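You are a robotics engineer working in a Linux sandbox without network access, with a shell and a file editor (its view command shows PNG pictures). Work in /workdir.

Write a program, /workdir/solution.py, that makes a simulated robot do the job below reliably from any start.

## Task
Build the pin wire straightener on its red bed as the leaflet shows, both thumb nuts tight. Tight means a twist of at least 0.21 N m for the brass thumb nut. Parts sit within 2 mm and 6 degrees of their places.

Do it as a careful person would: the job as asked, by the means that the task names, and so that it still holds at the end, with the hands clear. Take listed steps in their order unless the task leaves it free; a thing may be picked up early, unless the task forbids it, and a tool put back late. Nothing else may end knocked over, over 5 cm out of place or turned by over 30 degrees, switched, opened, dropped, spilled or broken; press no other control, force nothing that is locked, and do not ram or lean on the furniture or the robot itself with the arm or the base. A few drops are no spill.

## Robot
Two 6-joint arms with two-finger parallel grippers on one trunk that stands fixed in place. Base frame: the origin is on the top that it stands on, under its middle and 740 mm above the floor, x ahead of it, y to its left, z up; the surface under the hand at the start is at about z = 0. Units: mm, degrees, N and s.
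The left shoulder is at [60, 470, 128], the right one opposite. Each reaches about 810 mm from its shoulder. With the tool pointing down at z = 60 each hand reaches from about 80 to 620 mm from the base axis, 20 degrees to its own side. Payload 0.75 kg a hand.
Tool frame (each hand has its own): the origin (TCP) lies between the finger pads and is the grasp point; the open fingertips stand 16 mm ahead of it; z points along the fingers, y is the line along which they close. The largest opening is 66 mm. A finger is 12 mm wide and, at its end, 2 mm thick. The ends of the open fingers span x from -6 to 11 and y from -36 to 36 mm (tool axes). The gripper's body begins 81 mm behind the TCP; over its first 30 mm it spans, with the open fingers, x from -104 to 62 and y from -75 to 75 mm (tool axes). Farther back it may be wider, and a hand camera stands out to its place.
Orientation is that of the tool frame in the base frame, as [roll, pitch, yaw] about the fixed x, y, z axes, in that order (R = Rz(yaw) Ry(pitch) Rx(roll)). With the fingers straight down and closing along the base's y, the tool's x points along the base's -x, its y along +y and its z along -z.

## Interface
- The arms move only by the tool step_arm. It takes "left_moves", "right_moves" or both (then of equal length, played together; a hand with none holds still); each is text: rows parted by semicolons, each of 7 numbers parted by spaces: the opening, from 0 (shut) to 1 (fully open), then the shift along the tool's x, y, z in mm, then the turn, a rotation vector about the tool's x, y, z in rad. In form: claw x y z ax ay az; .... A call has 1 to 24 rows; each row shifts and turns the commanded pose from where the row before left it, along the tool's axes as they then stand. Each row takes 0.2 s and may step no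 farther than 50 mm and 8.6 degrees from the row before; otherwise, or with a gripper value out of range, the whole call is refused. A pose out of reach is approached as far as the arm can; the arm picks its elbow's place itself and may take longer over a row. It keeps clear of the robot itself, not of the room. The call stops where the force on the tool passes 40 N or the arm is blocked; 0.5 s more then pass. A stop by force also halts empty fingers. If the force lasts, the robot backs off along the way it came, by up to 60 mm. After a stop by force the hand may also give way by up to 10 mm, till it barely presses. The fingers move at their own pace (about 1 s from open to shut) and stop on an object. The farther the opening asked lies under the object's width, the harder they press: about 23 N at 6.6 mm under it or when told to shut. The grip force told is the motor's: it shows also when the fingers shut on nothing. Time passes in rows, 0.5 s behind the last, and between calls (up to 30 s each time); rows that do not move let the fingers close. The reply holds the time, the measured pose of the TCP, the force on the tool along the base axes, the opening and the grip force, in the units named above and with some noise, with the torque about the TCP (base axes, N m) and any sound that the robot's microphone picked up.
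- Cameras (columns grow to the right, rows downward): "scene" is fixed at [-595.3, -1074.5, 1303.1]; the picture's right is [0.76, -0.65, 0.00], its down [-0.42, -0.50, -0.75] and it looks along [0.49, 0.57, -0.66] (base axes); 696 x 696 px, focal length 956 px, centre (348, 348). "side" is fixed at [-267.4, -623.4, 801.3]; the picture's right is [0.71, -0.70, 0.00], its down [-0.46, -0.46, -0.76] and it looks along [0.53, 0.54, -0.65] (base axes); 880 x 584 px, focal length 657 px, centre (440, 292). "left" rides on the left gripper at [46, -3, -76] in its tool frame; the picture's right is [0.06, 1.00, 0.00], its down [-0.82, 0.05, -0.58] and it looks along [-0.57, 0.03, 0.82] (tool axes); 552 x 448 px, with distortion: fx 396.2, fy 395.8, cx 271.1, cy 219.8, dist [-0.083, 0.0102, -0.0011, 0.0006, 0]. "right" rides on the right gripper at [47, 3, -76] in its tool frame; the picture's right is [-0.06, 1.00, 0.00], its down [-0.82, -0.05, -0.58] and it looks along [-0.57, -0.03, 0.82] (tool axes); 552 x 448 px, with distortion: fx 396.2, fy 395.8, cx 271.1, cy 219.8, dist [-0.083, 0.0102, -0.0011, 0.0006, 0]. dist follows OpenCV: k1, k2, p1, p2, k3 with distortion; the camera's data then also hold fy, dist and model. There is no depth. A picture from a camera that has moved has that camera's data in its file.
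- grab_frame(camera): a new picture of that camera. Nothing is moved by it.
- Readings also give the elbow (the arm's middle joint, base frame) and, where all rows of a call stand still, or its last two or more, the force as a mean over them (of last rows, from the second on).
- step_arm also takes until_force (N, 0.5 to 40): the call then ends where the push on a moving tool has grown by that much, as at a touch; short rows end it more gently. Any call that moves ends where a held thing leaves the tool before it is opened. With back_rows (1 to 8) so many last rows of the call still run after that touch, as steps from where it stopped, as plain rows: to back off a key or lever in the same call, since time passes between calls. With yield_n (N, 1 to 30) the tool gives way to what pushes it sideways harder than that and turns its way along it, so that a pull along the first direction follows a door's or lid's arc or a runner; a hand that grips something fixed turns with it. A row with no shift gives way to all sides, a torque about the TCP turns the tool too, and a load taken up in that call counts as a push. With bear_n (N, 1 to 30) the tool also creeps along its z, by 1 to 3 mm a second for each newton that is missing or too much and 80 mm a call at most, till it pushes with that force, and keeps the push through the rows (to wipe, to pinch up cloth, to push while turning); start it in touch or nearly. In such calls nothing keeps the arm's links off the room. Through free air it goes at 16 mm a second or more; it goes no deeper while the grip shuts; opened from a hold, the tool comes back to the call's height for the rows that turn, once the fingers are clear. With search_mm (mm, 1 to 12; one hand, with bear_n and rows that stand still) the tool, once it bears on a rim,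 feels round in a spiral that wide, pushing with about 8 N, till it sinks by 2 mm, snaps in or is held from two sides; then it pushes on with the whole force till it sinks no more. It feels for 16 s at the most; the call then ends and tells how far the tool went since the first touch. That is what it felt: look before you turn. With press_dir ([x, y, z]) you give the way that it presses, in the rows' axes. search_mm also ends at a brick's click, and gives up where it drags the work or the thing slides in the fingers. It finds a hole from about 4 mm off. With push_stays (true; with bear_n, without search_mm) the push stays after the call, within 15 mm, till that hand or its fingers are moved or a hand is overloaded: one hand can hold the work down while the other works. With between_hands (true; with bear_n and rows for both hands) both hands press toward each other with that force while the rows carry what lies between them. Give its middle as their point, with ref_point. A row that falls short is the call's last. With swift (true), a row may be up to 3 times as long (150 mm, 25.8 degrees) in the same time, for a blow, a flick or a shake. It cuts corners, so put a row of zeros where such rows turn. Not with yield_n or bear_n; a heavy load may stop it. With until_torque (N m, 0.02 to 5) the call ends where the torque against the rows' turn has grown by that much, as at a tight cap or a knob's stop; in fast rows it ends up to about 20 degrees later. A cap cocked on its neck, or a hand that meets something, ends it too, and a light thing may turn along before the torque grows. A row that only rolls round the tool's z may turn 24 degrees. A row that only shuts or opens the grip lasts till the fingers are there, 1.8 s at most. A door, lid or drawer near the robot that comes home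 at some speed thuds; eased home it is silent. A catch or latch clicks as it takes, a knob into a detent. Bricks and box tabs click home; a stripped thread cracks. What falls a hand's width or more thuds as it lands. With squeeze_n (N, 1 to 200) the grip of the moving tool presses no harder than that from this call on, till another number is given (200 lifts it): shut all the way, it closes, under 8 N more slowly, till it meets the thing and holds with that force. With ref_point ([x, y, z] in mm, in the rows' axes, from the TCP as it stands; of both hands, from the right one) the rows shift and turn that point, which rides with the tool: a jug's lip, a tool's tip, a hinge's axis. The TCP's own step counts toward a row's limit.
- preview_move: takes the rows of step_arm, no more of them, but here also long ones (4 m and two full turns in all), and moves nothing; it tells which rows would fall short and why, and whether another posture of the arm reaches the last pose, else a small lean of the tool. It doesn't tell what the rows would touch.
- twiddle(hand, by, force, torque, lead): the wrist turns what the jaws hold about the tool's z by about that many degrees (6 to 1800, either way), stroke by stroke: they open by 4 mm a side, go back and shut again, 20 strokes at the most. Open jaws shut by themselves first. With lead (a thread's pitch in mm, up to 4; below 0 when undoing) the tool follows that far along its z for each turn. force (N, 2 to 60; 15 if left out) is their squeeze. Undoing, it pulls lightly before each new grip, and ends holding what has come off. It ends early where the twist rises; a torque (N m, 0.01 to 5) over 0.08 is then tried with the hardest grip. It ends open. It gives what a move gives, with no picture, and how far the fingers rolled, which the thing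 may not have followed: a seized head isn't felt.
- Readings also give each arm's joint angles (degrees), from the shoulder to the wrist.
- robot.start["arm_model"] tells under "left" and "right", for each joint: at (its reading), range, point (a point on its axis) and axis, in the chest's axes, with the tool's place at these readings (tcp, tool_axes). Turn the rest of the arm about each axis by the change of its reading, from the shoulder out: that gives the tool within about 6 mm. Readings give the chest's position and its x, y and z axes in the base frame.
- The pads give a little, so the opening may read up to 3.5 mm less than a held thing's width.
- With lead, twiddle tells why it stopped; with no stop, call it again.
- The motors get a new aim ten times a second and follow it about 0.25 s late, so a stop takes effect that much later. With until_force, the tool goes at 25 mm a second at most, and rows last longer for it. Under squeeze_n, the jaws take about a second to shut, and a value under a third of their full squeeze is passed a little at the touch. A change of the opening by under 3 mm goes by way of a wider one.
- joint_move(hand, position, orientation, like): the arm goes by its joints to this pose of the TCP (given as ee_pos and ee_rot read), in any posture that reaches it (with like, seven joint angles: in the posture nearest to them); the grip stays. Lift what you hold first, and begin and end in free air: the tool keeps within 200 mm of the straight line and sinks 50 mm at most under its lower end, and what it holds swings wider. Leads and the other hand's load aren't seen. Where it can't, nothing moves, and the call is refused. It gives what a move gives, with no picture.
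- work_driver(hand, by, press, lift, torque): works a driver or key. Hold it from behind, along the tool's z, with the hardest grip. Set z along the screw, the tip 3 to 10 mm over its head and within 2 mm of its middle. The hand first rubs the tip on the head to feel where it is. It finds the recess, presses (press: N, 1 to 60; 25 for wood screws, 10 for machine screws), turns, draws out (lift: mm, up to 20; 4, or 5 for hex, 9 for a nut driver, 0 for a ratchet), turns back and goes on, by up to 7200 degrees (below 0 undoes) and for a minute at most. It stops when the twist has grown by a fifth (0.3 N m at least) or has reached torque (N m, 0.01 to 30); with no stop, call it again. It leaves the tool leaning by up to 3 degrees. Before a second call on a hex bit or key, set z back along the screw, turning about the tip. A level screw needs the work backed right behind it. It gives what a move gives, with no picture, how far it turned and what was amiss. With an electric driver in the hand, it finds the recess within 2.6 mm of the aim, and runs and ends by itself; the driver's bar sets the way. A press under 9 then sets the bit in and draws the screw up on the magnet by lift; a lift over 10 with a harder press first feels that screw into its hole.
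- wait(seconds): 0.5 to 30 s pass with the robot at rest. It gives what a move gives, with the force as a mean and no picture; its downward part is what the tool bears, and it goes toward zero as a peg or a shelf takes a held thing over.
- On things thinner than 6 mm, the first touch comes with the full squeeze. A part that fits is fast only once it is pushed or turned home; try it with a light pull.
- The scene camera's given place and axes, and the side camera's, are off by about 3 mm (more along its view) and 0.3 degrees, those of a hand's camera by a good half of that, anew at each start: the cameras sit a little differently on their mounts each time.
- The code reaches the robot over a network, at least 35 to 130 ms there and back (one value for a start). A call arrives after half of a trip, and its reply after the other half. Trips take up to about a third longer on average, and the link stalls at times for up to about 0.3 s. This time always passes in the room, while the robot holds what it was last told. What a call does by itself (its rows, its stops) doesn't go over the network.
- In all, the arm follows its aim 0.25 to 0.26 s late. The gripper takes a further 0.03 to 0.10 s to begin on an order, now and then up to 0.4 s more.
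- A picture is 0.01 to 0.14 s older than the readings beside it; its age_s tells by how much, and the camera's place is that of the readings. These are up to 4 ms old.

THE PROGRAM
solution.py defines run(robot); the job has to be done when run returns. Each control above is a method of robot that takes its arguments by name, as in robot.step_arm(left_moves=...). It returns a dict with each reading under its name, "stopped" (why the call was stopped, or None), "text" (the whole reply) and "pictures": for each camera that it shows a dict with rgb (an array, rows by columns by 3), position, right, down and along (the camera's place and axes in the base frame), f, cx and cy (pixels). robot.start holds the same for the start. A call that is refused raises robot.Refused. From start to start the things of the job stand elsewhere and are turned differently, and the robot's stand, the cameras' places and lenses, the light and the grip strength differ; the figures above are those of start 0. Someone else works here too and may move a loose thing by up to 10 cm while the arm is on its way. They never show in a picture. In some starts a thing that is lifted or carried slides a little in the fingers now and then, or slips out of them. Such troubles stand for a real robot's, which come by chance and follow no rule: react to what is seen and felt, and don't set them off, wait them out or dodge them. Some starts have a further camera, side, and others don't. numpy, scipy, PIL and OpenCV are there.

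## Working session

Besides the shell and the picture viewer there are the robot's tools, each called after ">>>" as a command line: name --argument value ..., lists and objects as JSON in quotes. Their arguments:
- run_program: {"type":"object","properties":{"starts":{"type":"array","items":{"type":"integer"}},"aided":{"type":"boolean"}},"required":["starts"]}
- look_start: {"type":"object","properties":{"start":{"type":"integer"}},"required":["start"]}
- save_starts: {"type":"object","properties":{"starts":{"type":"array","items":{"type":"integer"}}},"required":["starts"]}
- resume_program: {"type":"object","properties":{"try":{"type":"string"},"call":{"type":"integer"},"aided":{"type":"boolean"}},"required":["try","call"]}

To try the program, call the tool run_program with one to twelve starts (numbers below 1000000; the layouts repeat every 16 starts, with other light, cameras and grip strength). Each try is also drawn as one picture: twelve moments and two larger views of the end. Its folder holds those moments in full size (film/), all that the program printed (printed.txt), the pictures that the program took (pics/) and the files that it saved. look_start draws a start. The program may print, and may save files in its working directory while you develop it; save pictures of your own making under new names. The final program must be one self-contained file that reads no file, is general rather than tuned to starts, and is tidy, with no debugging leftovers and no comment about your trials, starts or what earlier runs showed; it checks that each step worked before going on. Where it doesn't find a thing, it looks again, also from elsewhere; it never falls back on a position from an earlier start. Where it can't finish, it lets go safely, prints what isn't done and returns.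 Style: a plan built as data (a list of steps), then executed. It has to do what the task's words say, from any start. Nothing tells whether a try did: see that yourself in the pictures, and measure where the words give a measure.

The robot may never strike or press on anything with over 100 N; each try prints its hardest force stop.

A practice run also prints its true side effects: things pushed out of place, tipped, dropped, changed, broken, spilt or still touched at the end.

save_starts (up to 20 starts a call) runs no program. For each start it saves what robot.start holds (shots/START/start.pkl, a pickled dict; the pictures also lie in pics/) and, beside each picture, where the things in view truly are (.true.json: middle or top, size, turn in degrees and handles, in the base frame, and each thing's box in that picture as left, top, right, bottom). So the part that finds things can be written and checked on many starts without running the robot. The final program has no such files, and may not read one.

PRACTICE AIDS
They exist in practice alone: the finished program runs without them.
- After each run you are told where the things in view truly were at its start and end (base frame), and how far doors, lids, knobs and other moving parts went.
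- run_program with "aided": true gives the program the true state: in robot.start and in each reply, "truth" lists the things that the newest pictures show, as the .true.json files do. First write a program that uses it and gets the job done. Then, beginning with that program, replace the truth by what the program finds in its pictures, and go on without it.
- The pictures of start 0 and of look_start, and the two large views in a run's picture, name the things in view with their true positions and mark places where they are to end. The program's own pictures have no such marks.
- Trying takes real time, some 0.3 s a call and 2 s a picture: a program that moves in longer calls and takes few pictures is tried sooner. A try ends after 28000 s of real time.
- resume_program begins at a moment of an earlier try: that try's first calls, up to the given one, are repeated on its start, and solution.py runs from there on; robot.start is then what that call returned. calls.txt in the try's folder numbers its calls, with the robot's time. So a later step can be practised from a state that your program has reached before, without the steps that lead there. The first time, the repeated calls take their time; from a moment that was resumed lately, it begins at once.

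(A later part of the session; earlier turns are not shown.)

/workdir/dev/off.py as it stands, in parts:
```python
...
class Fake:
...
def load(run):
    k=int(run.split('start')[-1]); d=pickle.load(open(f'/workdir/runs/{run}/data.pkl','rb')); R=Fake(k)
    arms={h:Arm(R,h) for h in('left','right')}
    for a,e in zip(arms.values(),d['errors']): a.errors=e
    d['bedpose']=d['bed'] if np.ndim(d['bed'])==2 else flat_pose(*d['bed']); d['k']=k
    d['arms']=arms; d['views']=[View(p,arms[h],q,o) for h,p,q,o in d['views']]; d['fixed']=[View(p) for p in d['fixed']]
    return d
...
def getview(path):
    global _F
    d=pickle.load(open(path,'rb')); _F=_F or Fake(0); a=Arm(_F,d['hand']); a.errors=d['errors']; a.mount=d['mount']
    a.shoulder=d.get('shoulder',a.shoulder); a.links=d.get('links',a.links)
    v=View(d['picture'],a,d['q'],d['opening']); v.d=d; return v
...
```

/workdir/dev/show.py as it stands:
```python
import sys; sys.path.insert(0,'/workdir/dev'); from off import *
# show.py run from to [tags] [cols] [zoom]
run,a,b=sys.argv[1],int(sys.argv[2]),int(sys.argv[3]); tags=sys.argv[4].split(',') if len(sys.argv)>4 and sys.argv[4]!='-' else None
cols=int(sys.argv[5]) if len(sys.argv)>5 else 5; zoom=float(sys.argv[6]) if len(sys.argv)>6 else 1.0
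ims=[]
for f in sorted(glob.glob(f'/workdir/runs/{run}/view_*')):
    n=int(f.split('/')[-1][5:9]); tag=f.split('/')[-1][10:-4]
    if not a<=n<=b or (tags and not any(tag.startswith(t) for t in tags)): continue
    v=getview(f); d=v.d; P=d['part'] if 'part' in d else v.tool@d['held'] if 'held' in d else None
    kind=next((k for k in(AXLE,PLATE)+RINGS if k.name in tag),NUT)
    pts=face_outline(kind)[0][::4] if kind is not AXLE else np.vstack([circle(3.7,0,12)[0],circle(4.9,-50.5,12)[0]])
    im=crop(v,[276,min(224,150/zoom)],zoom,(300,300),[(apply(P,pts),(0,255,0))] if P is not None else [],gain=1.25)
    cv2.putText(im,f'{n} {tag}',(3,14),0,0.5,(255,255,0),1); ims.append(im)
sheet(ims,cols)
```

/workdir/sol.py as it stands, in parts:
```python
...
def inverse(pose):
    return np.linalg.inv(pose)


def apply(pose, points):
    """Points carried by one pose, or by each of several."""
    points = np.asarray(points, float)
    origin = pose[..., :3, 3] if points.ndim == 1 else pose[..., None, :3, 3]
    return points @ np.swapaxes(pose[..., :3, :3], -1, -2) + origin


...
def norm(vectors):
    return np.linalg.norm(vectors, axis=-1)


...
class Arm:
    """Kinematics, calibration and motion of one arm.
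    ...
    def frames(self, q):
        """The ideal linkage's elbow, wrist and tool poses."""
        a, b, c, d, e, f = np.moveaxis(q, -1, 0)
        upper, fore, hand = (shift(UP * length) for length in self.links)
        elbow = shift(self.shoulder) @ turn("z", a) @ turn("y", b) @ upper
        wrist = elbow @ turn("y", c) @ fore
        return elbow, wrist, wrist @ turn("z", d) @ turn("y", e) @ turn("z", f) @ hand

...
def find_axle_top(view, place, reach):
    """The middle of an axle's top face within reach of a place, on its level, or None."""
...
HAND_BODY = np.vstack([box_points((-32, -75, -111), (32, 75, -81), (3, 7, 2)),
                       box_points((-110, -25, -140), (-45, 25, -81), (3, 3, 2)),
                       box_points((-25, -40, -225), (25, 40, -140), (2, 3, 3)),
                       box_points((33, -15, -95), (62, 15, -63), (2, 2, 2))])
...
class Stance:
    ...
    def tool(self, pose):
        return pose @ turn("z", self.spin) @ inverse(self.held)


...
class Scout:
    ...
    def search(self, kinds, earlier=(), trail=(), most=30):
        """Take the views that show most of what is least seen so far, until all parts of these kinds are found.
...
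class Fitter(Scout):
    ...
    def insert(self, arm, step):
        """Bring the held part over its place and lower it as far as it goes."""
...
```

View /workdir/v/a.png

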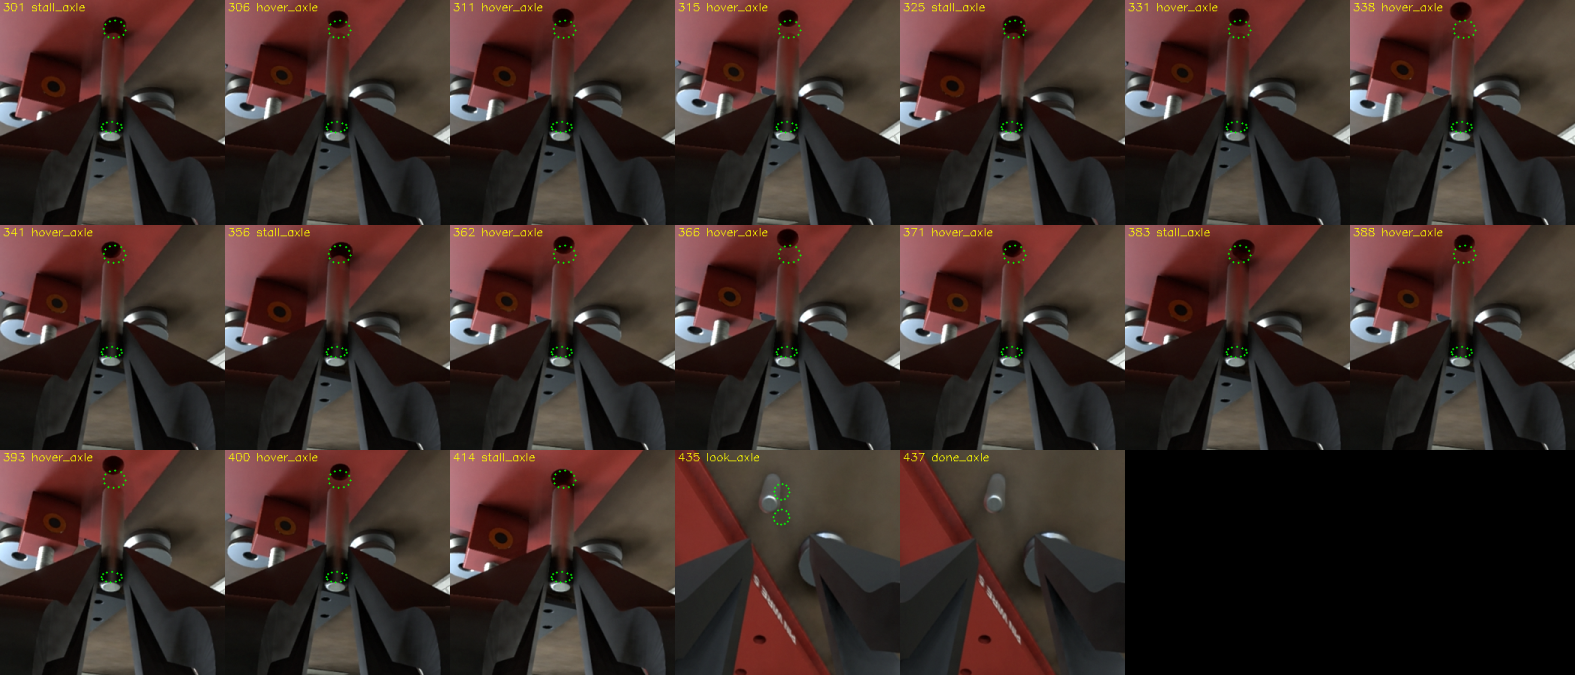

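```bash
cd /workdir && awk '/STEP put the axle/{n++} n==5' runs/015_start56/out.txt | cut -c1-130 | grep -vE "centre" | head -48;  python3 dev/show.py 015_start56 215 290 - 5 1.0
```

```text
[639 829] STEP put the axle at (17.5, 0) on the bed [326.76 285.14  60.  ] 13.53 ('left', 15, 337, 292)
[639 829]   swing right [ 299.9 -440.   260. ] 0 0.0 25.0
[640 836]   swing left [312.34 291.11 109.65] 0 0.0 25.0
[643 839]   sight axle [326.76 285.14  60.  ] [329.56 285.74  60.  ] 1
[648 844]    sink [-5.36  2.08 18.28] [1.1, -0.4, 1.4]
[649 845]    sink [-3.55  1.1  11.88] [-0.7, -0.1, 1.8]
[650 846]    sink [-0.85 -0.23  5.58] [-1.1, -0.9, 1.8]
[651 846]    sink [ 0.24  0.43 -0.63] [0.7, -0.1, 2.7]
[653 849]   grip True 8.4 33.0 [-0.15  1.07  1.3 ]
[656 852]   swing left [299.08 -35.51  89.31] 0 0.0 22.0
[661 857]   foot 0.87 -0.8 68
[670 865]    sink [0.41 1.93 5.83] [-0.8, 0.9, -0.6]
[671 866]    sink [-0.16 -0.08  5.33] [-2.1, 3.6, -0.5]
[672 867]    sink [ 0.84 -2.09  5.14] [-0.7, 2.2, 1.0]
[673 868]    sink [ 0.88 -0.81  2.94] [-0.5, 1.2, 0.1]
[674 869]    sink [ 0.15 -0.16  1.94] [0.9, -1.5, 1.1]
[675 870]    sink [-0.09  0.02  0.94] [0.1, -0.7, 1.9]
[676 870]    sink [-0.29  0.01 -0.56] [0.4, -1.1, 0.7]
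[677 871]    sink [-0.49  0.51  3.64] [1.4, -0.7, 1.9]
[678 872]    sink [-0.53  0.04 -0.27] [1.1, 0.7, 5.1]
[683 878]   check [-1.  -0.4  0. ]
[683 878]   swing left [191.9  -22.62 235.  ] 0 0.0 25.0
[686 885]  search left [191.9  -22.62 235.  ] 85.6 ['axle']
[686 885]   swing left [261.43 268.47 235.  ] 0 0.0 25.0
[689 890]  search left [261.43 268.47 235.  ] 77.2 ['axle']
[689 890]   swing left [299.9 440.  260. ] 0 0.0 25.0
[690 893]   swing right [ 164.9  -288.13  235.  ] 0 0.0 25.0
[693 896]  search right [ 164.9  -288.13  235.  ] 59.0 ['axle']
[693 896]   swing right [ 480.08 -357.41  235.  ] 0 0.0 25.0
[696 902]  search right [ 480.08 -357.41  235.  ] 59.7 ['axle']
[696 902]   swing right [  59.9 -260.   235. ] 0 0.0 25.0
[699 908]  search right [  59.9 -260.   235. ] 40.2 ['axle']
[699 908]   swing right [172.49 -49.82 235.  ] 0 0.0 25.0
[702 916]  search right [172.49 -49.82 235.  ] 35.5 ['axle']
[702 916]   swing right [ 299.9 -440.   260. ] 0 0.0 25.0
[703 922]   swing left [407.63 376.83 235.  ] 0 0.0 25.0
[706 926]  search left [407.63 376.83 235.  ] 33.8 ['axle']
[706 926]   swing left [202.4  223.18 235.  ] 0 0.0 25.0
[709 934]  search left [202.4  223.18 235.  ] 34.1 ['axle']
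[709 934]   swing left [420.52 109.38 235.  ] 0 0.0 25.0
[712 941]  search left [420.52 109.38 235.  ] 30.5 ['axle']
[712 941]   swing left [494.9 470.  235. ] 0 0.0 25.0
[715 946]  search left [494.9 470.  235. ] 23.5 ['axle']
[715 946]   swing left [299.9 440.  260. ] 0 0.0 25.0
[716 952]   swing right [ 419.9 -470.   235. ] 0 0.0 25.0
[719 956]  search right [ 419.9 -470.   235. ] 22.9 ['axle']
[719 956]   swing right [ 552.52 -338.    235.  ] 0 0.0 25.0
[722 961]  search right [ 552.52 -338.    235.  ] 19.5 ['axle']
```

View /workdir/v/a.png

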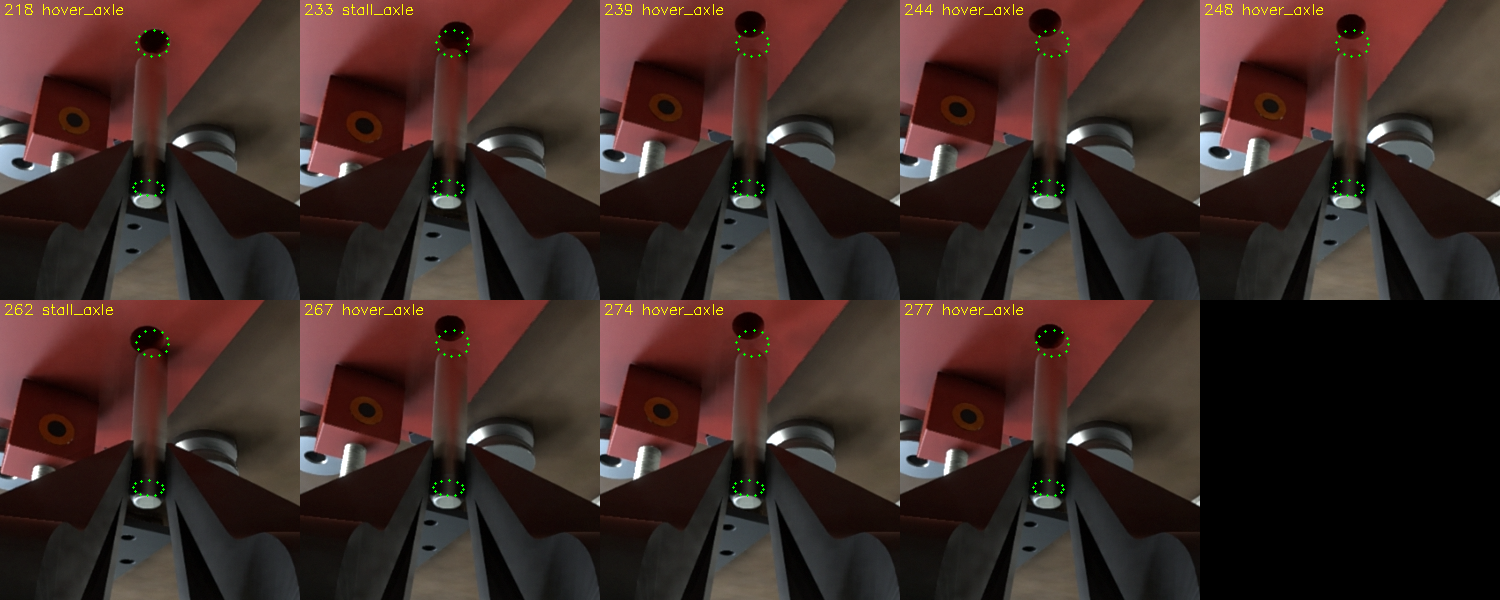

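```bash
cd /workdir && awk '/STEP put the axle/{n++} n==3' runs/015_start56/out.txt | cut -c1-130 | grep -vE "centre" | head -36;  python3 dev/show.py 015_start56 165 220 - 5 1.0
```

```text
[483 572] STEP put the axle at (17.5, -56) on the bed [328.44 201.15  60.  ] 17.43 ('left', 29, 0, 292)
[483 572]   swing right [ 299.9 -440.   260. ] 0 0.0 25.0
[484 580]   swing left [295.29 201.15 104.92] 0 0.0 25.0
[487 584]   sight axle [328.44 201.15  60.  ] [330.84 201.75  60.  ] 1
[492 589]    sink [-9.95 -1.09 17.17] [-0.3, -0.3, 1.4]
[493 590]    sink [-6.85 -0.08 10.84] [-0.3, 1.3, 0.7]
[494 590]    sink [-2.26  0.52  5.33] [-0.4, 0.0, 0.9]
[495 591]    sink [-0.38 -0.11 -1.77] [-1.6, 1.0, 0.1]
[497 594]   grip True 8.6 33.2 [-0.2  -0.44  1.65]
[500 597]   swing left [295.9  -90.03  89.86] 0 0.0 22.0
[505 602]   foot 0.92 -0.3 69
[512 608]    sink [0.46 1.28 4.14] [1.7, -5.6, -0.9]
[513 609]    sink [-0.32 -0.18  5.55] [-1.3, 3.1, -0.3]
[514 610]    sink [-0.78 -2.38  6.16] [-1.3, 1.9, 0.2]
[515 611]    sink [-1.2   0.8   3.31] [-0.4, 2.6, 0.0]
[516 612]    sink [ 0.21 -1.4   3.46] [-0.5, -0.7, 1.2]
[517 613]    sink [-0.3   0.05  0.03] [0.8, -1.5, 0.8]
[518 614]    sink [-0.04 -0.24  6.72] [0.7, -0.8, 1.6]
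[519 615]    sink [ 0.21 -0.04  1.96] [0.0, -0.3, 1.9]
[520 615]    sink [-0.08 -0.25 -0.25] [-0.1, 2.7, 0.3]
[524 620]   check [-0.8 -0.2  0. ]
[524 620]   swing left [191.9  -22.62 235.  ] 0 0.0 22.4
[527 626]  search left [191.9  -22.62 235.  ] 85.6 ['axle']
[527 626]   swing left [261.43 268.47 235.  ] 0 0.0 25.0
[530 631]  search left [261.43 268.47 235.  ] 77.2 ['axle']
[530 631]   swing left [299.9 440.  260. ] 0 0.0 25.0
[531 634]   swing right [ 164.9  -288.13  235.  ] 0 0.0 25.0
[534 637]  search right [ 164.9  -288.13  235.  ] 59.0 ['axle']
[534 637]   swing right [ 480.08 -357.41  235.  ] 0 0.0 25.0
[537 644]  search right [ 480.08 -357.41  235.  ] 59.7 ['axle']
[537 644]   swing right [  59.9 -260.   235. ] 0 0.0 25.0
[540 651]  search right [  59.9 -260.   235. ] 40.2 ['axle']
[540 651]   swing right [172.49 -49.82 235.  ] 0 0.0 25.0
[543 658]  search right [172.49 -49.82 235.  ] 35.5 ['axle']
[543 658]   swing right [ 299.9 -440.   260. ] 0 0.0 25.0
[544 665]   swing left [407.63 376.83 235.  ] 0 0.0 25.0
```

View /workdir/v/a.png

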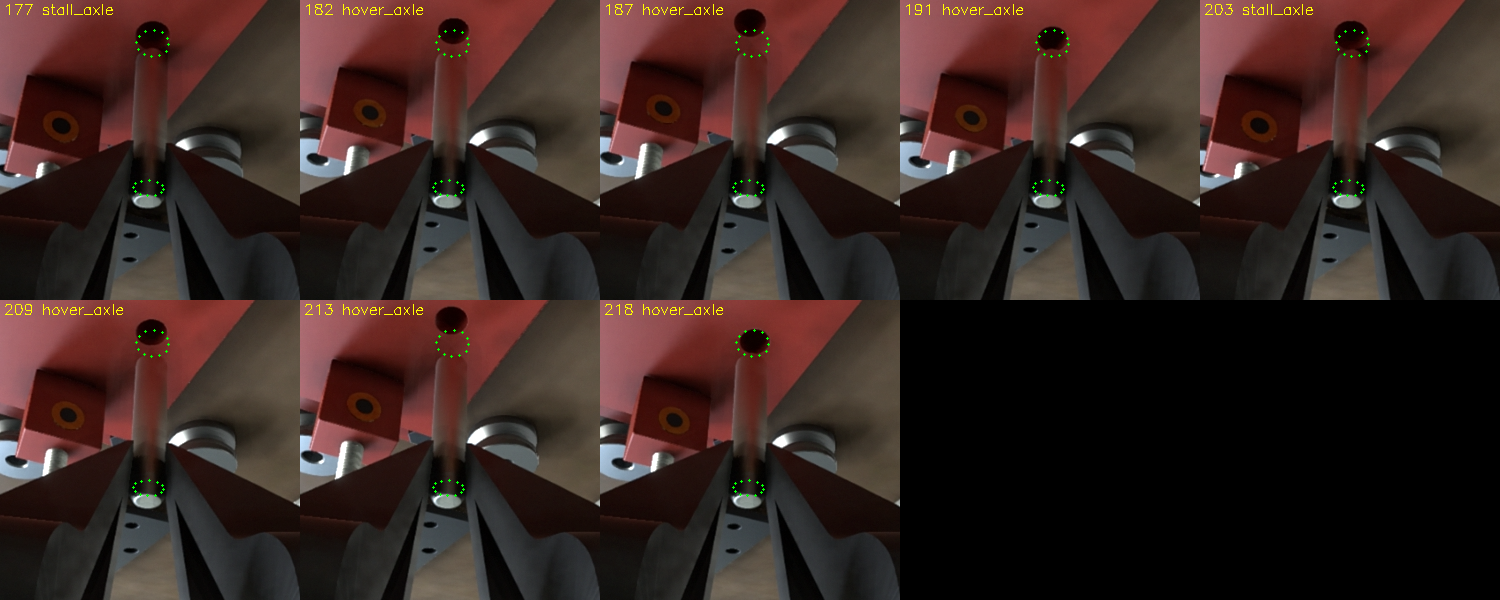

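```bash
cd /workdir && awk '/STEP put the axle/{n++} n==1' runs/015_start56/out.txt | cut -c1-130 | head -48;  python3 dev/show.py 015_start56 100 177 - 5 1.0
```

```text
[109 204] STEP put the axle at (17.5, -56) on the bed [329.28 159.16  60.  ] 17.1 ('left', 29, 352, 292)
[109 204]   swing left [296.41 163.49 104.92] 0 0.0 25.0
[112 212]   sight axle [329.28 159.16  60.  ] [330.48 159.76  60.  ] 1
[113 214]    centre 4.07 14.91 -0.6
[114 214]    centre 1.24 9.03 0.9
[115 215]    centre 2.69 1.79 0.1
[116 216]    centre 1.26 0.84 0.7
[117 217]    sink [-9.68  1.08 17.73] [-0.7, 0.8, 0.6]
[118 218]    sink [-6.02  0.02 12.45] [0.4, -1.1, 1.7]
[119 219]    sink [-4.42  0.01  6.71] [0.5, -0.5, 1.9]
[120 220]    sink [-0.69  1.79 -0.16] [-1.0, 1.4, 0.8]
[122 222]   grip True 8.6 33.2 [ 0.35  1.07 -0.18]
[125 225]   swing left [297.58 -86.76  91.27] 0 -1.4 22.0
[126 228]    centre 5.47 3.78 -0.4
[127 229]    centre 2.03 -5.15 0.2
[128 230]    centre 0.39 -0.91 -1.1
[130 231]   foot 0.02 2.7 66
[130 231]    centre 4.63 1.19 -1.9
[131 232]    centre 0.98 7.55 -0.9
[132 232]    centre 1.58 3.73 -0.9
[133 233]    centre 0.85 2.1 -0.1
[134 234]    centre 2.11 -2.21 1.1
[137 236]   foot 0.77 5.9 66
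[137 236]    centre 7.28 8.21 -1.3
[138 237]    centre 0.5 5.84 0.0
[139 238]    centre 1.01 3.63 3.5
[140 239]    centre 0.88 3.73 3.5
[141 240]    centre 1.26 3.75 3.9
[142 241]    centre 3.49 3.53 12.7
[142 241]   STALL 6.53
[147 245]    centre 7.96 7.21 -1.0
[148 246]    centre 2.39 3.37 -0.3
[149 247]    centre 2.94 9.28 -1.5
[150 248]    centre 0.63 3.19 0.2
[151 249]    centre 0.32 -0.81 1.3
[153 250]   foot 0.28 -5.1 70
[153 250]    centre 5.53 0.68 1.5
[154 251]    centre 1.28 -1.89 -1.2
[156 252]   foot 0.19 -1.5 67
[156 252]    centre 9.87 -6.09 -0.8
[157 253]    centre 0.8 -6.9 -0.2
[158 253]    centre 0.89 -0.14 -1.3
[160 254]   foot 0.3 -5.3 66
[160 254]    centre 10.26 10.86 -0.4
[161 255]    centre 0.16 13.5 -0.8
[162 256]    centre 0.68 9.2 0.6
[163 257]    centre 1.31 1.7 0.8
[164 258]    centre 1.48 -1.29 0.8
```

View /workdir/v/a.png

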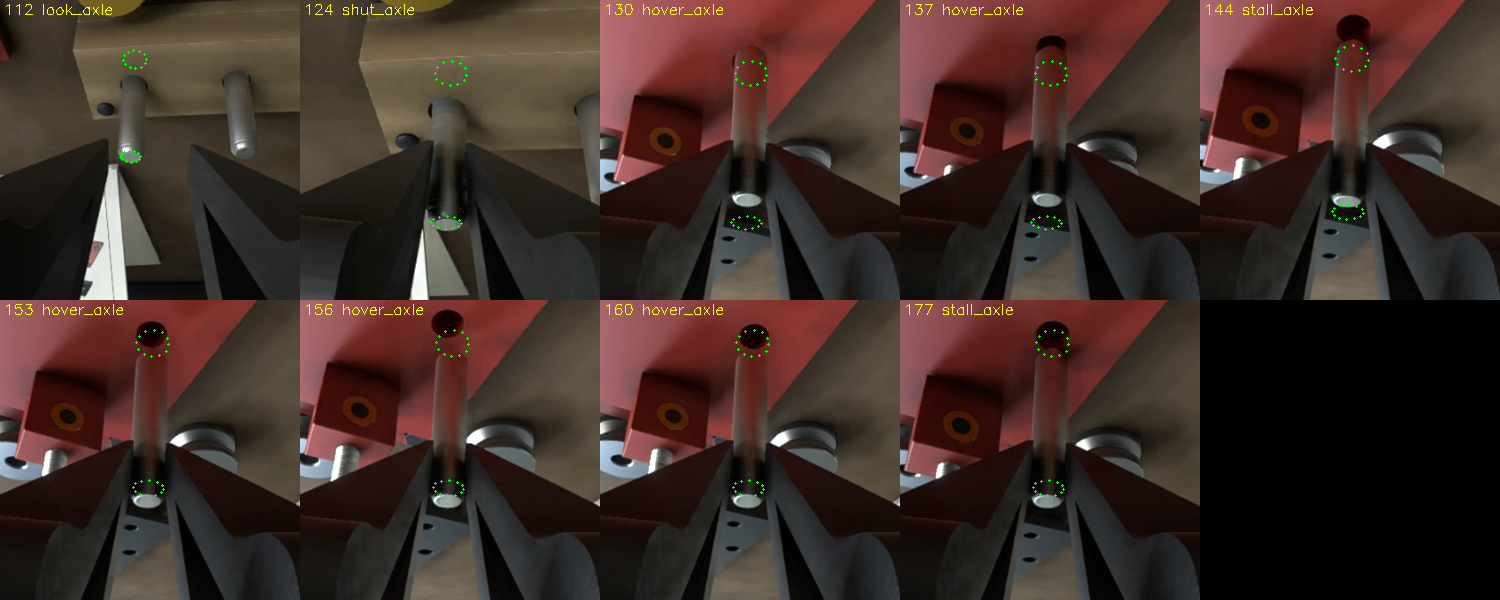

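```bash
cd /workdir && cat > /tmp/t3.py <<'E'
import sys; sys.path.insert(0,'/workdir/dev'); from off import *
rows=[]; ims=[]
for run in sorted(glob.glob('/workdir/runs/01[45]_start*')):
    last=''
    for f in sorted(glob.glob(run+'/view_*axle.pkl')):
        tag=f.split('/')[-1][10:-4]
        if tag=='shut_axle' or (tag=='hover_axle' and last=='shut_axle'):
            v=getview(f); P=v.tool@v.d['held']; top=find_axle_top(v,P[:3,3],14)
            lean=np.degrees(np.arctan2(-v.d['held'][0,2],-v.d['held'][2,2]))
            d=None if top is None else apply(inverse(P),top)
            rows.append((run[-10:],f.split('/')[-1][5:9],tag,round(lean),d))
        last=tag
pickle.dump(rows,open('/tmp/rows.pkl','wb'))
for tag in('shut_axle','hover_axle'):
    R=[r for r in rows if r[2]==tag]; D=np.array([r[4] for r in R if r[4] is not None])
    print(tag,len(R),len(D),np.median(D,0),np.percentile(np.abs(D-np.median(D,0)),90,axis=0))
    for r in R:
        if r[4] is None or norm(r[4])>2: print('  ',r)
print(np.unique([r[3] for r in rows],return_counts=True))
E
cd /tmp/w; python3 /tmp/t3.py | cut -c1-120 | head -70
```

```text
shut_axle 92 88 [-0.11 -0.44  0.  ] [2.39 0.72 0.  ]
   ('14_start33', '0182', 'shut_axle', 20, array([-7.35, -1.16, -0.  ]))
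   ('14_start33', '0287', 'shut_axle', 5, array([-2.46, -1.9 ,  0.01]))
   ('14_start45', '0251', 'shut_axle', 0, array([-5.68, -0.37,  0.  ]))
   ('14_start45', '0289', 'shut_axle', 0, array([-5.72, -0.22,  0.  ]))
   ('15_start49', '0202', 'shut_axle', 20, array([-4.88, -1.12, -0.01]))
   ('15_start51', '0152', 'shut_axle', 35, None)
   ('15_start52', '0150', 'shut_axle', 25, array([ 2.38, -0.4 ,  0.  ]))
   ('15_start53', '0324', 'shut_axle', 0, None)
   ('15_start54', '0139', 'shut_axle', 30, None)
   ('15_start56', '0499', 'shut_axle', 30, array([-7.  , -0.41, -0.01]))
   ('15_start58', '0207', 'shut_axle', 35, None)
   ('15_start61', '0370', 'shut_axle', 0, array([-4.6 , -0.41,  0.  ]))
   ('15_start61', '0414', 'shut_axle', 0, array([-4.74, -0.79,  0.  ]))
   ('15_start61', '0484', 'shut_axle', 0, array([-4.36, -0.56,  0.  ]))
hover_axle 92 92 [-0.04 -0.49 -0.  ] [1.17 0.51 0.01]
   ('14_start35', '0284', 'hover_axle', 10, array([-1.98, -0.25, -0.01]))
   ('14_start35', '0327', 'hover_axle', 5, array([-3.87, -0.32, -0.02]))
   ('14_start37', '0151', 'hover_axle', 0, array([-5.57, -1.  , -0.01]))
   ('15_start56', '0130', 'hover_axle', 29, array([-12.13,  -0.93,  -0.01]))
   ('15_start56', '0505', 'hover_axle', 30, array([-11.89,  -0.51,  -0.01]))
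(array([ 0,  5, 10, 11, 15, 20, 25, 29, 30, 35]), array([74, 16, 26,  2, 16, 18, 12,  2, 10,  8]))
```

```bash
cd /workdir && python3 - <<'E'
import glob,re,numpy as np
from collections import Counter
c=Counter()
for f in sorted(glob.glob('runs/01[45]_start*/out.txt')):
    kind=None; first=False
    for l in open(f):
        m=re.search(r'STEP.*?(axle|spacer|roller|plate|nut)',l)
        if m: kind=m.group(1)
        if ' grip True' in l: first=True; c[kind]+=1
        m=re.search(r'hover \[(.*?)\] \[(.*?)\] (\S+)',l)
        if m and first:
            first=False; d=np.array(m.group(1).split(),float); r=np.array(m.group(2).split(),float)
            if np.linalg.norm(d)>0.9 or np.linalg.norm(r)>0.6 or float(m.group(3))<0.7: print(f[5:16],kind,l.strip()[:100])
        if 'slipped' in l or ('TROUBLE' in l and 'left the tool' in l): print(f[5:16],kind,'  SLIP',l.strip()[:60])
print(c)
E
```

```text
014_start33 plate [772 964]   hover [ 0.38  0.16 -0.82] [0.55 0.   0.24] 0.83
014_start34 roller [619 720]   hover [-0.26  0.96  0.  ] [-0. -0. -0.] 0.89
014_start34 roller   SLIP [701 818] TROUBLE the roller slipped out of the fingers
014_start36 roller   SLIP [558 671] TROUBLE the roller slipped out of the fingers
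014_start36 roller   SLIP [616 742] TROUBLE the roller slipped out of the fingers
014_start36 plate   SLIP [1915 2349] TROUBLE the bridge plate slipped out of the fing
014_start42 nut   SLIP [772 913] TROUBLE the thumb nut slipped out of the fingers
014_start45 roller [629 729]   hover [-0.18  1.22  0.  ] [ 0. -0.  0.] 0.76
014_start45 roller [666 773]   hover [-0.24  1.52  0.  ] [ 0. -0.  0.] 0.82
014_start45 plate [720 824]   hover [ 0.63  1.85 -0.06] [-0.1   0.   -0.08] 0.18
015_start48 spacer   SLIP [571 749] TROUBLE the arm was stopped in row 10 (left hand):
015_start48 roller [739 929]   hover [ 0.1  -0.02  0.  ] [-0.  0.  0.] 0.69
015_start48 roller   SLIP [863 1066] TROUBLE the roller slipped out of the fingers
015_start49 plate [811 933]   hover [ 0.11  0.61 -1.04] [0.51 0.01 0.08] 0.85
015_start50 roller [607 698]   hover [-0.57  0.84  0.  ] [-0.  0. -0.] 0.71
015_start50 plate   SLIP [810 912] TROUBLE the bridge plate slipped out of the finger
015_start51 roller   SLIP [708 879] TROUBLE the arm was stopped in row 10 (right hand)
015_start52 spacer   SLIP [404 534] TROUBLE the arm was stopped in row 12 (left hand):
015_start52 roller [685 831]   hover [-2.2  -0.29 -0.  ] [ 0. -0. -0.] 0.75
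015_start52 nut [844 1002]   hover [-1.06  0.12  0.  ] [-0. -0.  0.] 0.83
015_start53 spacer   SLIP [455 581] TROUBLE the spacer slipped out of the fingers
015_start53 roller [655 788]   hover [-0.93  0.87  0.02] [-0. -0.  0.] 0.82
015_start53 plate [813 977]   hover [0.15 0.35 0.5 ] [-0.68  0.02 -0.3 ] 0.9
015_start53 nut   SLIP [848 1014] TROUBLE the arm was stopped in row 10 (left hand)
015_start53 nut   SLIP [1026 1218] TROUBLE the thumb nut slipped out of the fingers
015_start54 roller [541 712]   hover [ 0.11 -0.59  0.  ] [-0. -0.  0.] 0.64
015_start54 plate [772 984]   hover [ 0.3  -0.02 -2.51] [ 8.13 -0.05  0.57] 0.5
015_start55 plate   SLIP [708 824] TROUBLE the bridge plate slipped out of the finger
015_start56 roller   SLIP [1481 2185] TROUBLE the roller slipped out of the fingers
015_start56 roller   SLIP [1501 2213] TROUBLE the arm was stopped in row 24 (right han
015_start56 plate   SLIP [1650 2387] TROUBLE the bridge plate slipped out of the fing
015_start56 plate [1671 2417]   hover [-0.09  0.34 -1.22] [ 7.58 -0.01  0.08] 0.78
015_start57 roller [667 790]   hover [-0.73  0.51 -0.  ] [0. 0. 0.] 0.64
015_start57 plate [789 937]   hover [ 0.27  1.38 -0.8 ] [0.23 0.01 0.15] 0.82
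015_start58 plate [877 1066]   hover [ 0.27  0.54 -0.98] [0.5  0.   0.18] 0.85
015_start61 roller [825 1202]   hover [-0.07  1.26  0.  ] [-0. -0. -0.] 0.85
015_start61 roller [862 1246]   hover [-0.28  1.3  -0.07] [-0. -0. -0.] 0.87
Counter({'spacer': 100, 'axle': 92, 'roller': 91, 'nut': 33, 'plate': 23})
```

```bash
cd /workdir && for k in 54 55 56; do echo == $k; awk '/STEP put the bridge/{f=1} /STEP put the thumb/{f=0} f' runs/015_start$k/out.txt | grep -v centre | cut -c1-140 | awk '!/sink/ || (++n%3==0)' | head -34; done
```

```text
== 54
[712 900] STEP put the bridge plate at (0, 0) on the bed [ 353.14 -330.94   24.  ] 11.4 ('right', 0, 0, 0)
[712 900]   swing right [ 353.14 -327.94   89.  ] 0 0.0 25.0
[715 904]   sight bridge plate [ 353.14 -330.94   24.  ] [ 353.45 -329.55   23.91] 0.9
[722 913]   grip True 53.8 32.9 [0.77 1.1  1.02]
[724 914]   in hand [-0.1   0.12 -0.2 ] 0.87
[725 916] TROUBLE the bridge plate can't be put in its place as it is held
[725 916]   swing right [ 221.17 -318.2    60.27] 0 0.0 25.0
[727 920]    sink [ 5.6   6.71 37.42] [17.1, 14.7, -5.0]
[732 926] STEP put the bridge plate at (0, 0) on the bed [ 220. -320.    6.] 10.69 ('right', 0, 0, 0)
[732 926]   swing right [ 221.5 -317.4   71. ] 0 0.0 25.0
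[735 928]   sight bridge plate [ 220. -320.    6.] [ 219.67 -319.55    6.08] 0.08
[735 928] TROUBLE the bridge plate is not where it was
[735 928]   swing right [ 208.49 -321.51  235.  ] 0 0.0 25.0
[738 934]  search right [ 208.49 -321.51  235.  ] 43.0 []
[738 934] STEP put the bridge plate at (0, 0) on the bed [ 205.99 -327.11    6.  ] 15.7 ('right', 0, 0, 0)
[738 934]   swing right [ 205.72 -330.1    71.  ] 0 0.0 17.8
[741 941]   sight bridge plate [ 205.99 -327.11    6.  ] [ 206.97 -327.12    5.71] 1.0
[746 947]    sink [-0.02  0.34  4.7 ] [0.3, 0.5, 1.9]
[749 950]     > step_arm {} :: stopped in row 1 (right hand): the held thing left the tool; the commanded pose is now the measured one
[750 951]   grip True 0.0 25.6 [-4.07 -1.46 -7.33]
[754 956] TROUBLE the fingers did not close well on the bridge plate
[754 956] STEP put the bridge plate at (0, 0) on the bed [ 206.97 -327.12    5.71] 23.41 ('right', 0, 0, 0)
[754 956]   swing right [ 207.22 -324.2    70.71] 0 0.0 21.3
[758 965]   sight bridge plate [ 206.97 -327.12    5.71] [ 202.52 -326.63    5.84] 0.98
[763 971]    sink [-0.79  0.18  0.68] [-1.3, -0.9, 10.4]
[766 975]   grip True 54.0 33.0 [ 1.35  1.59 -0.85]
[768 976]   in hand [-0.09 -0.04 -0.01] 0.93
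[769 978]   swing right [284.22 -37.56 106.85] 4 -15.7 9.3
[772 984]   hover [ 0.3  -0.02 -2.51] [ 8.13 -0.05  0.57] 0.5
[778 990]    sink [0.24 0.67 6.56] [-0.3, 0.6, -3.1]
[781 993]    sink [ 0.83 -0.44 -0.29] [-1.4, 0.8, -3.8]
[784 996]    sink [ 0.06 -0.36  1.96] [0.1, 1.6, -2.7]
[791 1002]   check [ 0.42 -0.34  0.1 ] 0.57
== 55
[686 796] STEP put the bridge plate at (0, 0) on the bed [ 361.27 -329.53   24.  ] 11.34 ('right', 0, 0, 0)
[686 796]   swing right [ 361.27 -326.53   89.  ] 0 0.0 25.0
[689 802]   sight bridge plate [ 361.27 -329.53   24.  ] [ 361.35 -330.77   23.61] 0.89
[696 810]   grip True 53.8 29.4 [-0.43  0.1   0.67]
[698 810]   in hand [ 0.31 -0.06 -0.11] 0.87
[699 813] TROUBLE the bridge plate can't be put in its place as it is held
[699 813]   swing right [ 221.5  -316.79   60.44] 0 0.0 25.0
[701 817]    sink [ 1.13  3.7  36.69] [16.8, 13.8, -6.4]
[704 820]     > step_arm {} :: stopped in row 1 (right hand): the held thing left the tool; the commanded pose is now the measured one
[704 820]    sink [-8.25  2.3   8.36] [0.7, 0.9, 0.0]
[708 824] TROUBLE the bridge plate slipped out of the fingers
[708 824]   swing right [ 208.29 -321.31  235.  ] 0 0.0 14.7
[711 829]  search right [ 208.29 -321.31  235.  ] 43.5 []
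[711 829] STEP put the bridge plate at (0, 0) on the bed [ 214.64 -289.9     6.  ] 24.58 ('right', 9, 0, 0)
[711 829]   swing right [ 208.27 -296.9    71.65] 0 0.0 25.0
[714 834]   sight bridge plate [ 214.64 -289.9     6.  ] [ 215.82 -289.2     5.84] 0.99
[719 840]    sink [-0.81  0.59  1.04] [-5.2, -3.9, 16.6]
[722 843]   grip True 53.8 29.4 [ 3.51 -0.4  -2.8 ]
[724 844]   in hand [ 0.44 -0.12 -0.33] 0.97
[725 846]   swing right [291.88 -44.36 110.08] 2 0.0 25.0
[728 852]   hover [-0.1   0.01 -0.1 ] [ 0.38 -0.01 -0.03] 0.94
[738 861]    sink [-0.15 -0.04 -0.29] [1.5, 0.8, -3.7]
[741 863]    sink [ 0.12 -0.54  2.37] [-0.2, 0.9, -4.0]
[746 868]   check [ 0.5   0.99 -0.07] 0.61
== 56
[1629 2359] STEP put the bridge plate at (0, 0) on the bed [ 354.14 -324.85   24.  ] 11.52 ('right', 0, 0, 0)
[1629 2359]   swing right [ 354.09 -321.85   89.  ] 0 0.0 25.0
[1632 2365]   sight bridge plate [ 354.14 -324.85   24.  ] [ 354.96 -325.77   24.18] 0.85
[1638 2372]    sink [-0.27  1.32 -1.85] [0.0, -0.3, 2.1]
[1640 2375]   grip True 53.7 33.4 [-1.3   0.07  2.2 ]
[1642 2376]   in hand [-0.13  0.48 -0.73] 0.86
[1643 2378] TROUBLE the bridge plate can't be put in its place as it is held
[1643 2378]   swing right [ 222.06 -316.71   59.51] 0 0.0 25.0
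[1646 2384]     > step_arm {} :: stopped in row 1 (right hand): the force on the tool passed its limit at 40 N (the readings are from after 
[1647 2384]    sink [ 3.81  5.06 27.67] [0.2, 0.3, 1.1]
[1650 2387] TROUBLE the bridge plate slipped out of the fingers
[1650 2387]   swing right [ 208.39 -321.51  235.  ] 0 0.0 25.0
[1653 2392]  search right [ 208.39 -321.51  235.  ] 41.9 []
[1653 2392] STEP put the bridge plate at (0, 0) on the bed [ 233.32 -307.83    6.  ] 10.84 ('right', 0, 0, 0)
[1653 2392]   swing right [ 234.72 -305.18   71.  ] 0 0.0 25.0
[1656 2397]   sight bridge plate [ 233.32 -307.83    6.  ] [ 233.72 -307.34    6.15] 0.99
[1665 2407]   grip True 54.1 32.6 [ 3.71  0.84 -2.48]
[1667 2408]   in hand [-0.31 -0.67  1.13] 0.97
[1668 2411]   swing right [282.24 -36.8  107.24] 4 -4.2 20.8
[1671 2417]   hover [-0.09  0.34 -1.22] [ 7.58 -0.01  0.08] 0.78
[1675 2421]    sink [-0.43 -0.66  4.25] [-1.1, -2.1, -4.3]
[1678 2423]    sink [-0.04 -0.64 -2.53] [1.0, 4.1, -3.8]
[1681 2426]    sink [ 0.09 -0.81  0.11] [-1.0, -2.6, -3.6]
[1685 2430]   check [ 0.16 -1.17  0.39] 0.56
```

```bash
cd /workdir && python3 dev/show.py 015_start54 712 790 - 7 0.54 && cp v/a.png v/p1.png && python3 dev/show.py 015_start55 686 740 - 7 0.54 && cp v/a.png v/p2.png && python3 dev/show.py 015_start56 1630 1700 - 7 0.54 && python3 - <<'E'
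import cv2,numpy as np
im=np.vstack([cv2.imread('/workdir/v/'+n+'.png') for n in('p1','p2','a')]); print(im.shape); cv2.imwrite('/workdir/v/a.png',cv2.resize(im,None,fx=0.75,fy=0.75,interpolation=cv2.INTER_AREA))
E
```

```text
(1500, 2100, 3)
```

View /workdir/v/a.png

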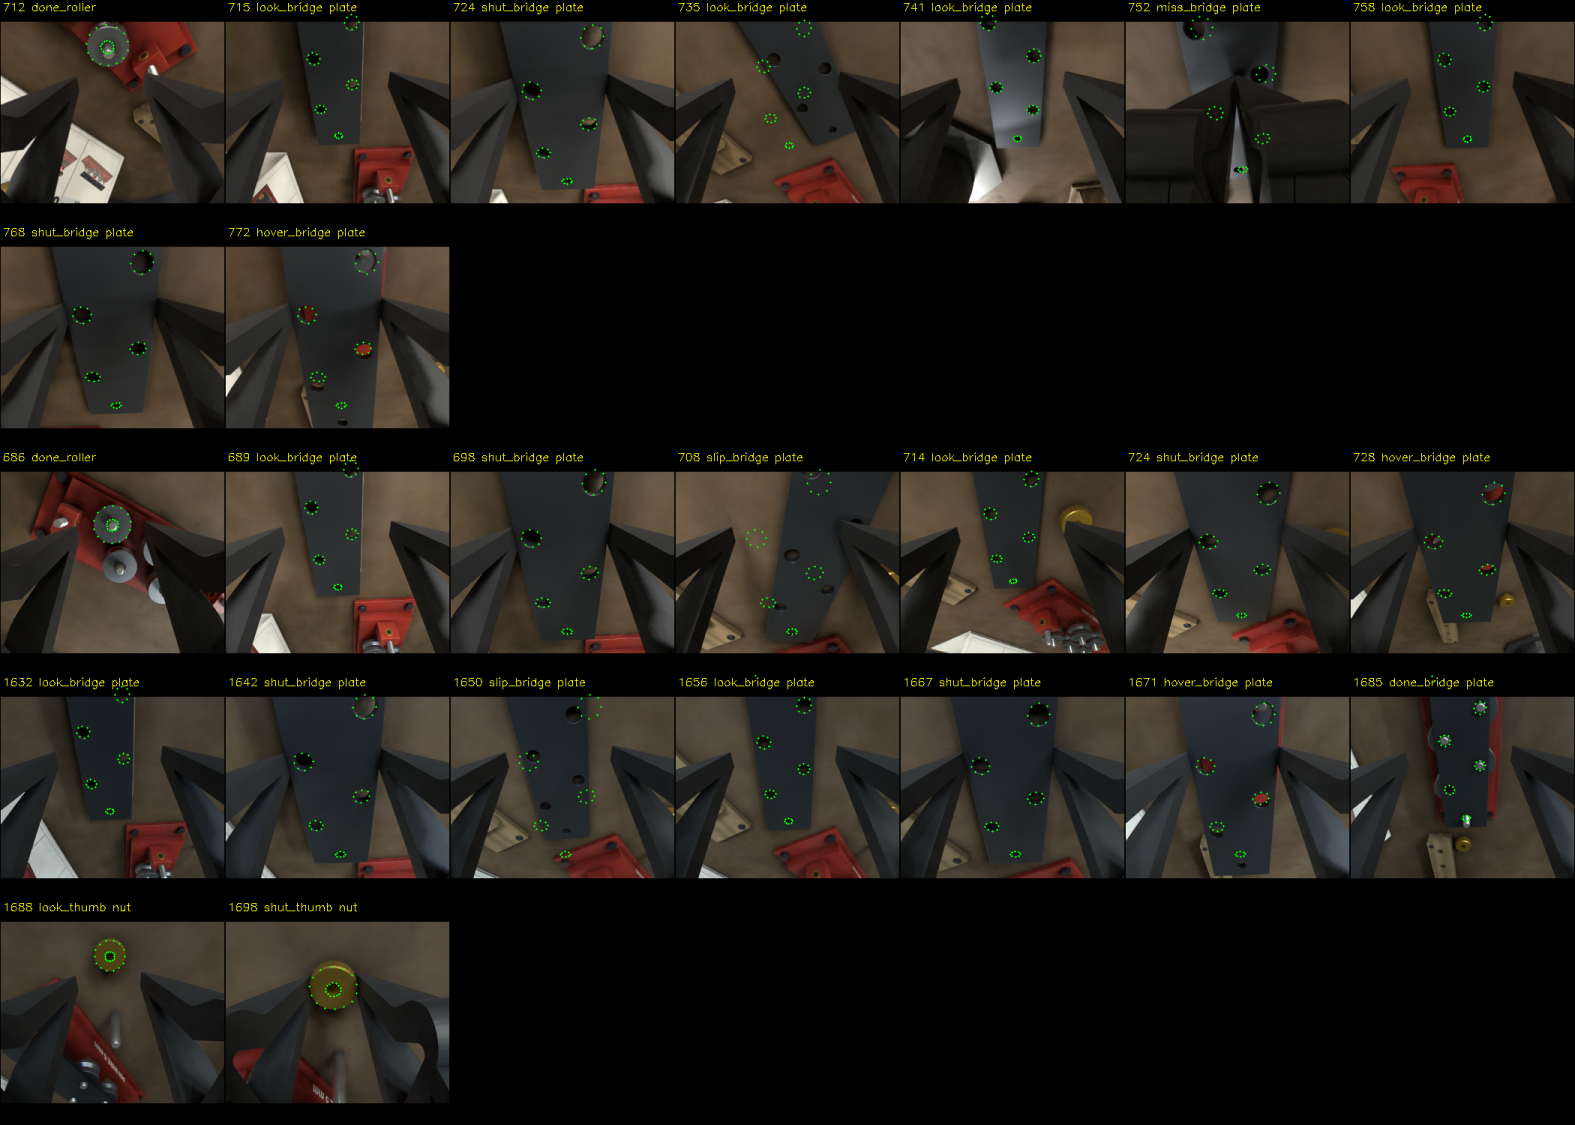

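```bash
cd /workdir && cat > /tmp/t4.py <<'E'
import sys; sys.path.insert(0,'/workdir/dev'); from off import *
a=Arm(Fake(0),'right')
for run,lo,hi in(('015_start56',1643,1648),('015_start55',699,705),('015_start54',725,731)):
    T=pickle.load(open(f'/workdir/runs/{run}/trace.pkl','rb'))
    for t in T:
        if lo<=t['n']<=hi:
            el,wr,tool=a.frames(t['q']); P=apply(tool,HAND_BODY); r=norm(P[:,:2]-a.shoulder[:2]); i=r.argmin()
            print(run[-2:],t['n'],t['q'].round(1),(t['q']-t['aim']).round(1),np.array(t['F']),np.array(t['M']),tool[:3,3].round(),'rmin',r[i].round(),P[i,2].round(),HAND_BODY[i])
print(a.links,a.shoulder)
E
cd /tmp/w; python3 /tmp/t4.py; ls /workdir/runs/015_start56/film
```

```text
56 1643 [ 26.6  13.2 106.8  -1.7  62.1 -68.5] [-0.1  1.3  0.9 -0.  -0.5  0. ] [ 1.   0.3 -7.6] [ 0.07 -0.06  0.03] [ 350. -330.   76.] rmin 244.0 160.0 [ 32.  75. -81.]
56 1644 [ 43.3  -4.6 128.3  -3.2  55.3 -24.8] [-0.5  0.4 -1.3 -0.7 -1.4 -4.6] [16.3 11.  -4.5] [ 0.02 -0.04  0.65] [ 232. -320.   67.] rmin 166.0 161.0 [ 62.  15. -95.]
56 1645 [ 44.   -3.4 128.5  -3.3  55.3 -24. ] [ 0.3  0.5 -1.2 -1.  -1.7 -3.8] [29.  19.  -4.6] [ 0.11 -0.25  1.46] [ 229. -319.   61.] rmin 166.0 157.0 [ 62.  15. -95.]
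56 1646 [ 43.7  -3.  129.9  -2.1  56.  -21.4] [ 0.1 -0.5 -0.4  0.   0.2 -1.1] [-0.6 -1.3 -5.8] [-0.09  0.   -0.07] [ 219. -326.   54.] rmin 155.0 120.0 [ 62.  15. -63.]
56 1647 [ 43.8  -1.8 129.7  -2.3  53.5 -18.7] [ 0.4 -0.5 -1.3  0.  -0.1  1.6] [0.2 0.3 1.1] [-0.06  0.11 -0.05] [ 225. -321.   50.] rmin 161.0 114.0 [ 62.  15. -63.]
56 1648 [ 43.8  -1.8 129.8  -2.4  53.2 -18.6] [ 0.2 -0.2 -0.5  0.1 -0.  -0.1] [1.  1.3 1.3] [-0.1   0.08 -0.02] [ 225. -321.   49.] rmin 161.0 114.0 [ 62.  15. -63.]
55 699 [ 25.6  13.7 105.8  -0.9  63.9 -64.1] [-0.1  1.4  0.6 -0.  -0.2 -0.4] [ 1.   0.8 -7.2] [ 0.05 -0.08  0.02] [ 351. -333.   78.] rmin 245.0 163.0 [ 32.  75. -81.]
55 700 [ 44.1  -4.4 128.1  -2.4  56.5 -18.6] [-0.1  1.  -1.8 -1.2 -1.6 -3.5] [16.6 11.6 -4.4] [ 0.04 -0.05  0.64] [ 226. -318.   67.] rmin 163.0 130.0 [ 62.  15. -63.]
55 701 [ 44.2  -3.8 129.3  -0.6  57.4 -15.7] [ 0.1  0.4 -0.7  0.4 -0.7 -0.6] [16.8 13.8 -6.4] [ 0.24 -0.39  0.68] [ 214. -322.   60.] rmin 154.0 126.0 [ 62.  15. -63.]
55 702 [ 43.7  -2.8 131.1  -2.   57.1 -16.4] [-0.3 -0.3  0.3 -0.9  0.9 -1.4] [16.4  2.5 -6.9] [0.12 0.06 1.16] [ 210. -335.   49.] rmin 145.0 117.0 [ 62.  15. -63.]
55 703 [ 44.   -1.5 131.4  -1.1  54.6 -15. ] [-0.1 -0.8 -0.4 -0.   1.5  0. ] [ 9.6 -0.8 -2.1] [-0.02 -0.03  0.81] [ 210. -329.   42.] rmin 148.0 110.0 [ 62.  15. -63.]
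55 704 [ 44.7   0.4 132.3   0.6  51.9 -10.1] [ 0.5  0.1 -0.1  1.5  0.4  5.2] [0.7 0.9 0. ] [-0.09  0.03 -0.01] [ 206. -323.   31.] rmin 149.0 99.0 [ 62.  15. -63.]
55 705 [ 44.2   1.4 132.2  -0.9  49.6 -14.8] [ 0.2 -0.8 -1.1  0.4  0.9  0.7] [0.2 0.4 1.4] [-0.07  0.05 -0.04] [ 214. -323.   27.] rmin 153.0 94.0 [ 62.  15. -63.]
54 725 [ 27.   12.4 107.2  -2.5  61.6 -67.1] [ 0.   1.5  0.5  0.   0.  -0.5] [-0.2  0.2 -9. ] [ 0.03 -0.11  0.05] [ 350. -330.   79.] rmin 243.0 161.0 [ 32.  75. -81.]
54 726 [ 44.3  -4.9 128.7  -3.5  54.2 -21.8] [-0.3  0.7 -1.1 -0.8 -1.6 -2.6] [13.6  8.8 -4. ] [-0.01  0.    0.43] [ 231. -316.   66.] rmin 165.0 159.0 [ 62.  15. -95.]
54 727 [ 44.6  -3.7 128.8  -2.5  54.5 -21. ] [ 0.1  0.5 -1.3  0.  -1.  -1.8] [17.1 14.7 -5. ] [ 0.19 -0.32  0.76] [ 227. -315.   61.] rmin 164.0 156.0 [ 62.  15. -95.]
54 728 [ 44.   -3.1 130.7  -3.2  54.6 -21.7] [-0.4 -0.3  0.1 -0.6  0.5 -2.5] [19.2  5.1 -5.9] [ 0.14 -0.05  1.36] [ 220. -328.   51.] rmin 154.0 117.0 [ 62.  15. -63.]
54 729 [ 44.1  -1.6 131.3  -3.5  52.9 -20.4] [-0.3 -0.4 -0.4 -0.9  1.7 -1.3] [13.6 -5.3 10.1] [-0.06  0.15  1.26] [ 220. -328.   43.] rmin 154.0 109.0 [ 62.  15. -63.]
54 730 [ 44.4  -1.6 131.2  -3.4  53.1 -20.4] [ 0.1  0.6 -0.1 -0.1 -0.9 -0.1] [15.9 -0.5 -8.2] [ 0.16 -0.14  1.53] [ 219. -328.   43.] rmin 154.0 109.0 [ 62.  15. -63.]
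54 731 [ 45.   -1.6 131.2  -1.   54.4 -12.3] [ 0.5  0.5 -0.1  2.3  1.1  8. ] [ 1.   0.5 -0.2] [ 0.09 -0.12  0.01] [ 209. -325.   43.] rmin 149.0 110.0 [ 62.  15. -63.]
[305.92 299.98 199.81] [  59.7 -469.9  127.9]
00_0s.png
01_46s.png
02_165s.png
03_261s.png
04_400s.png
05_615s.png
06_952s.png
07_1175s.png
08_1455s.png
09_1795s.png
10_2445s.png
11_2741s.png
```

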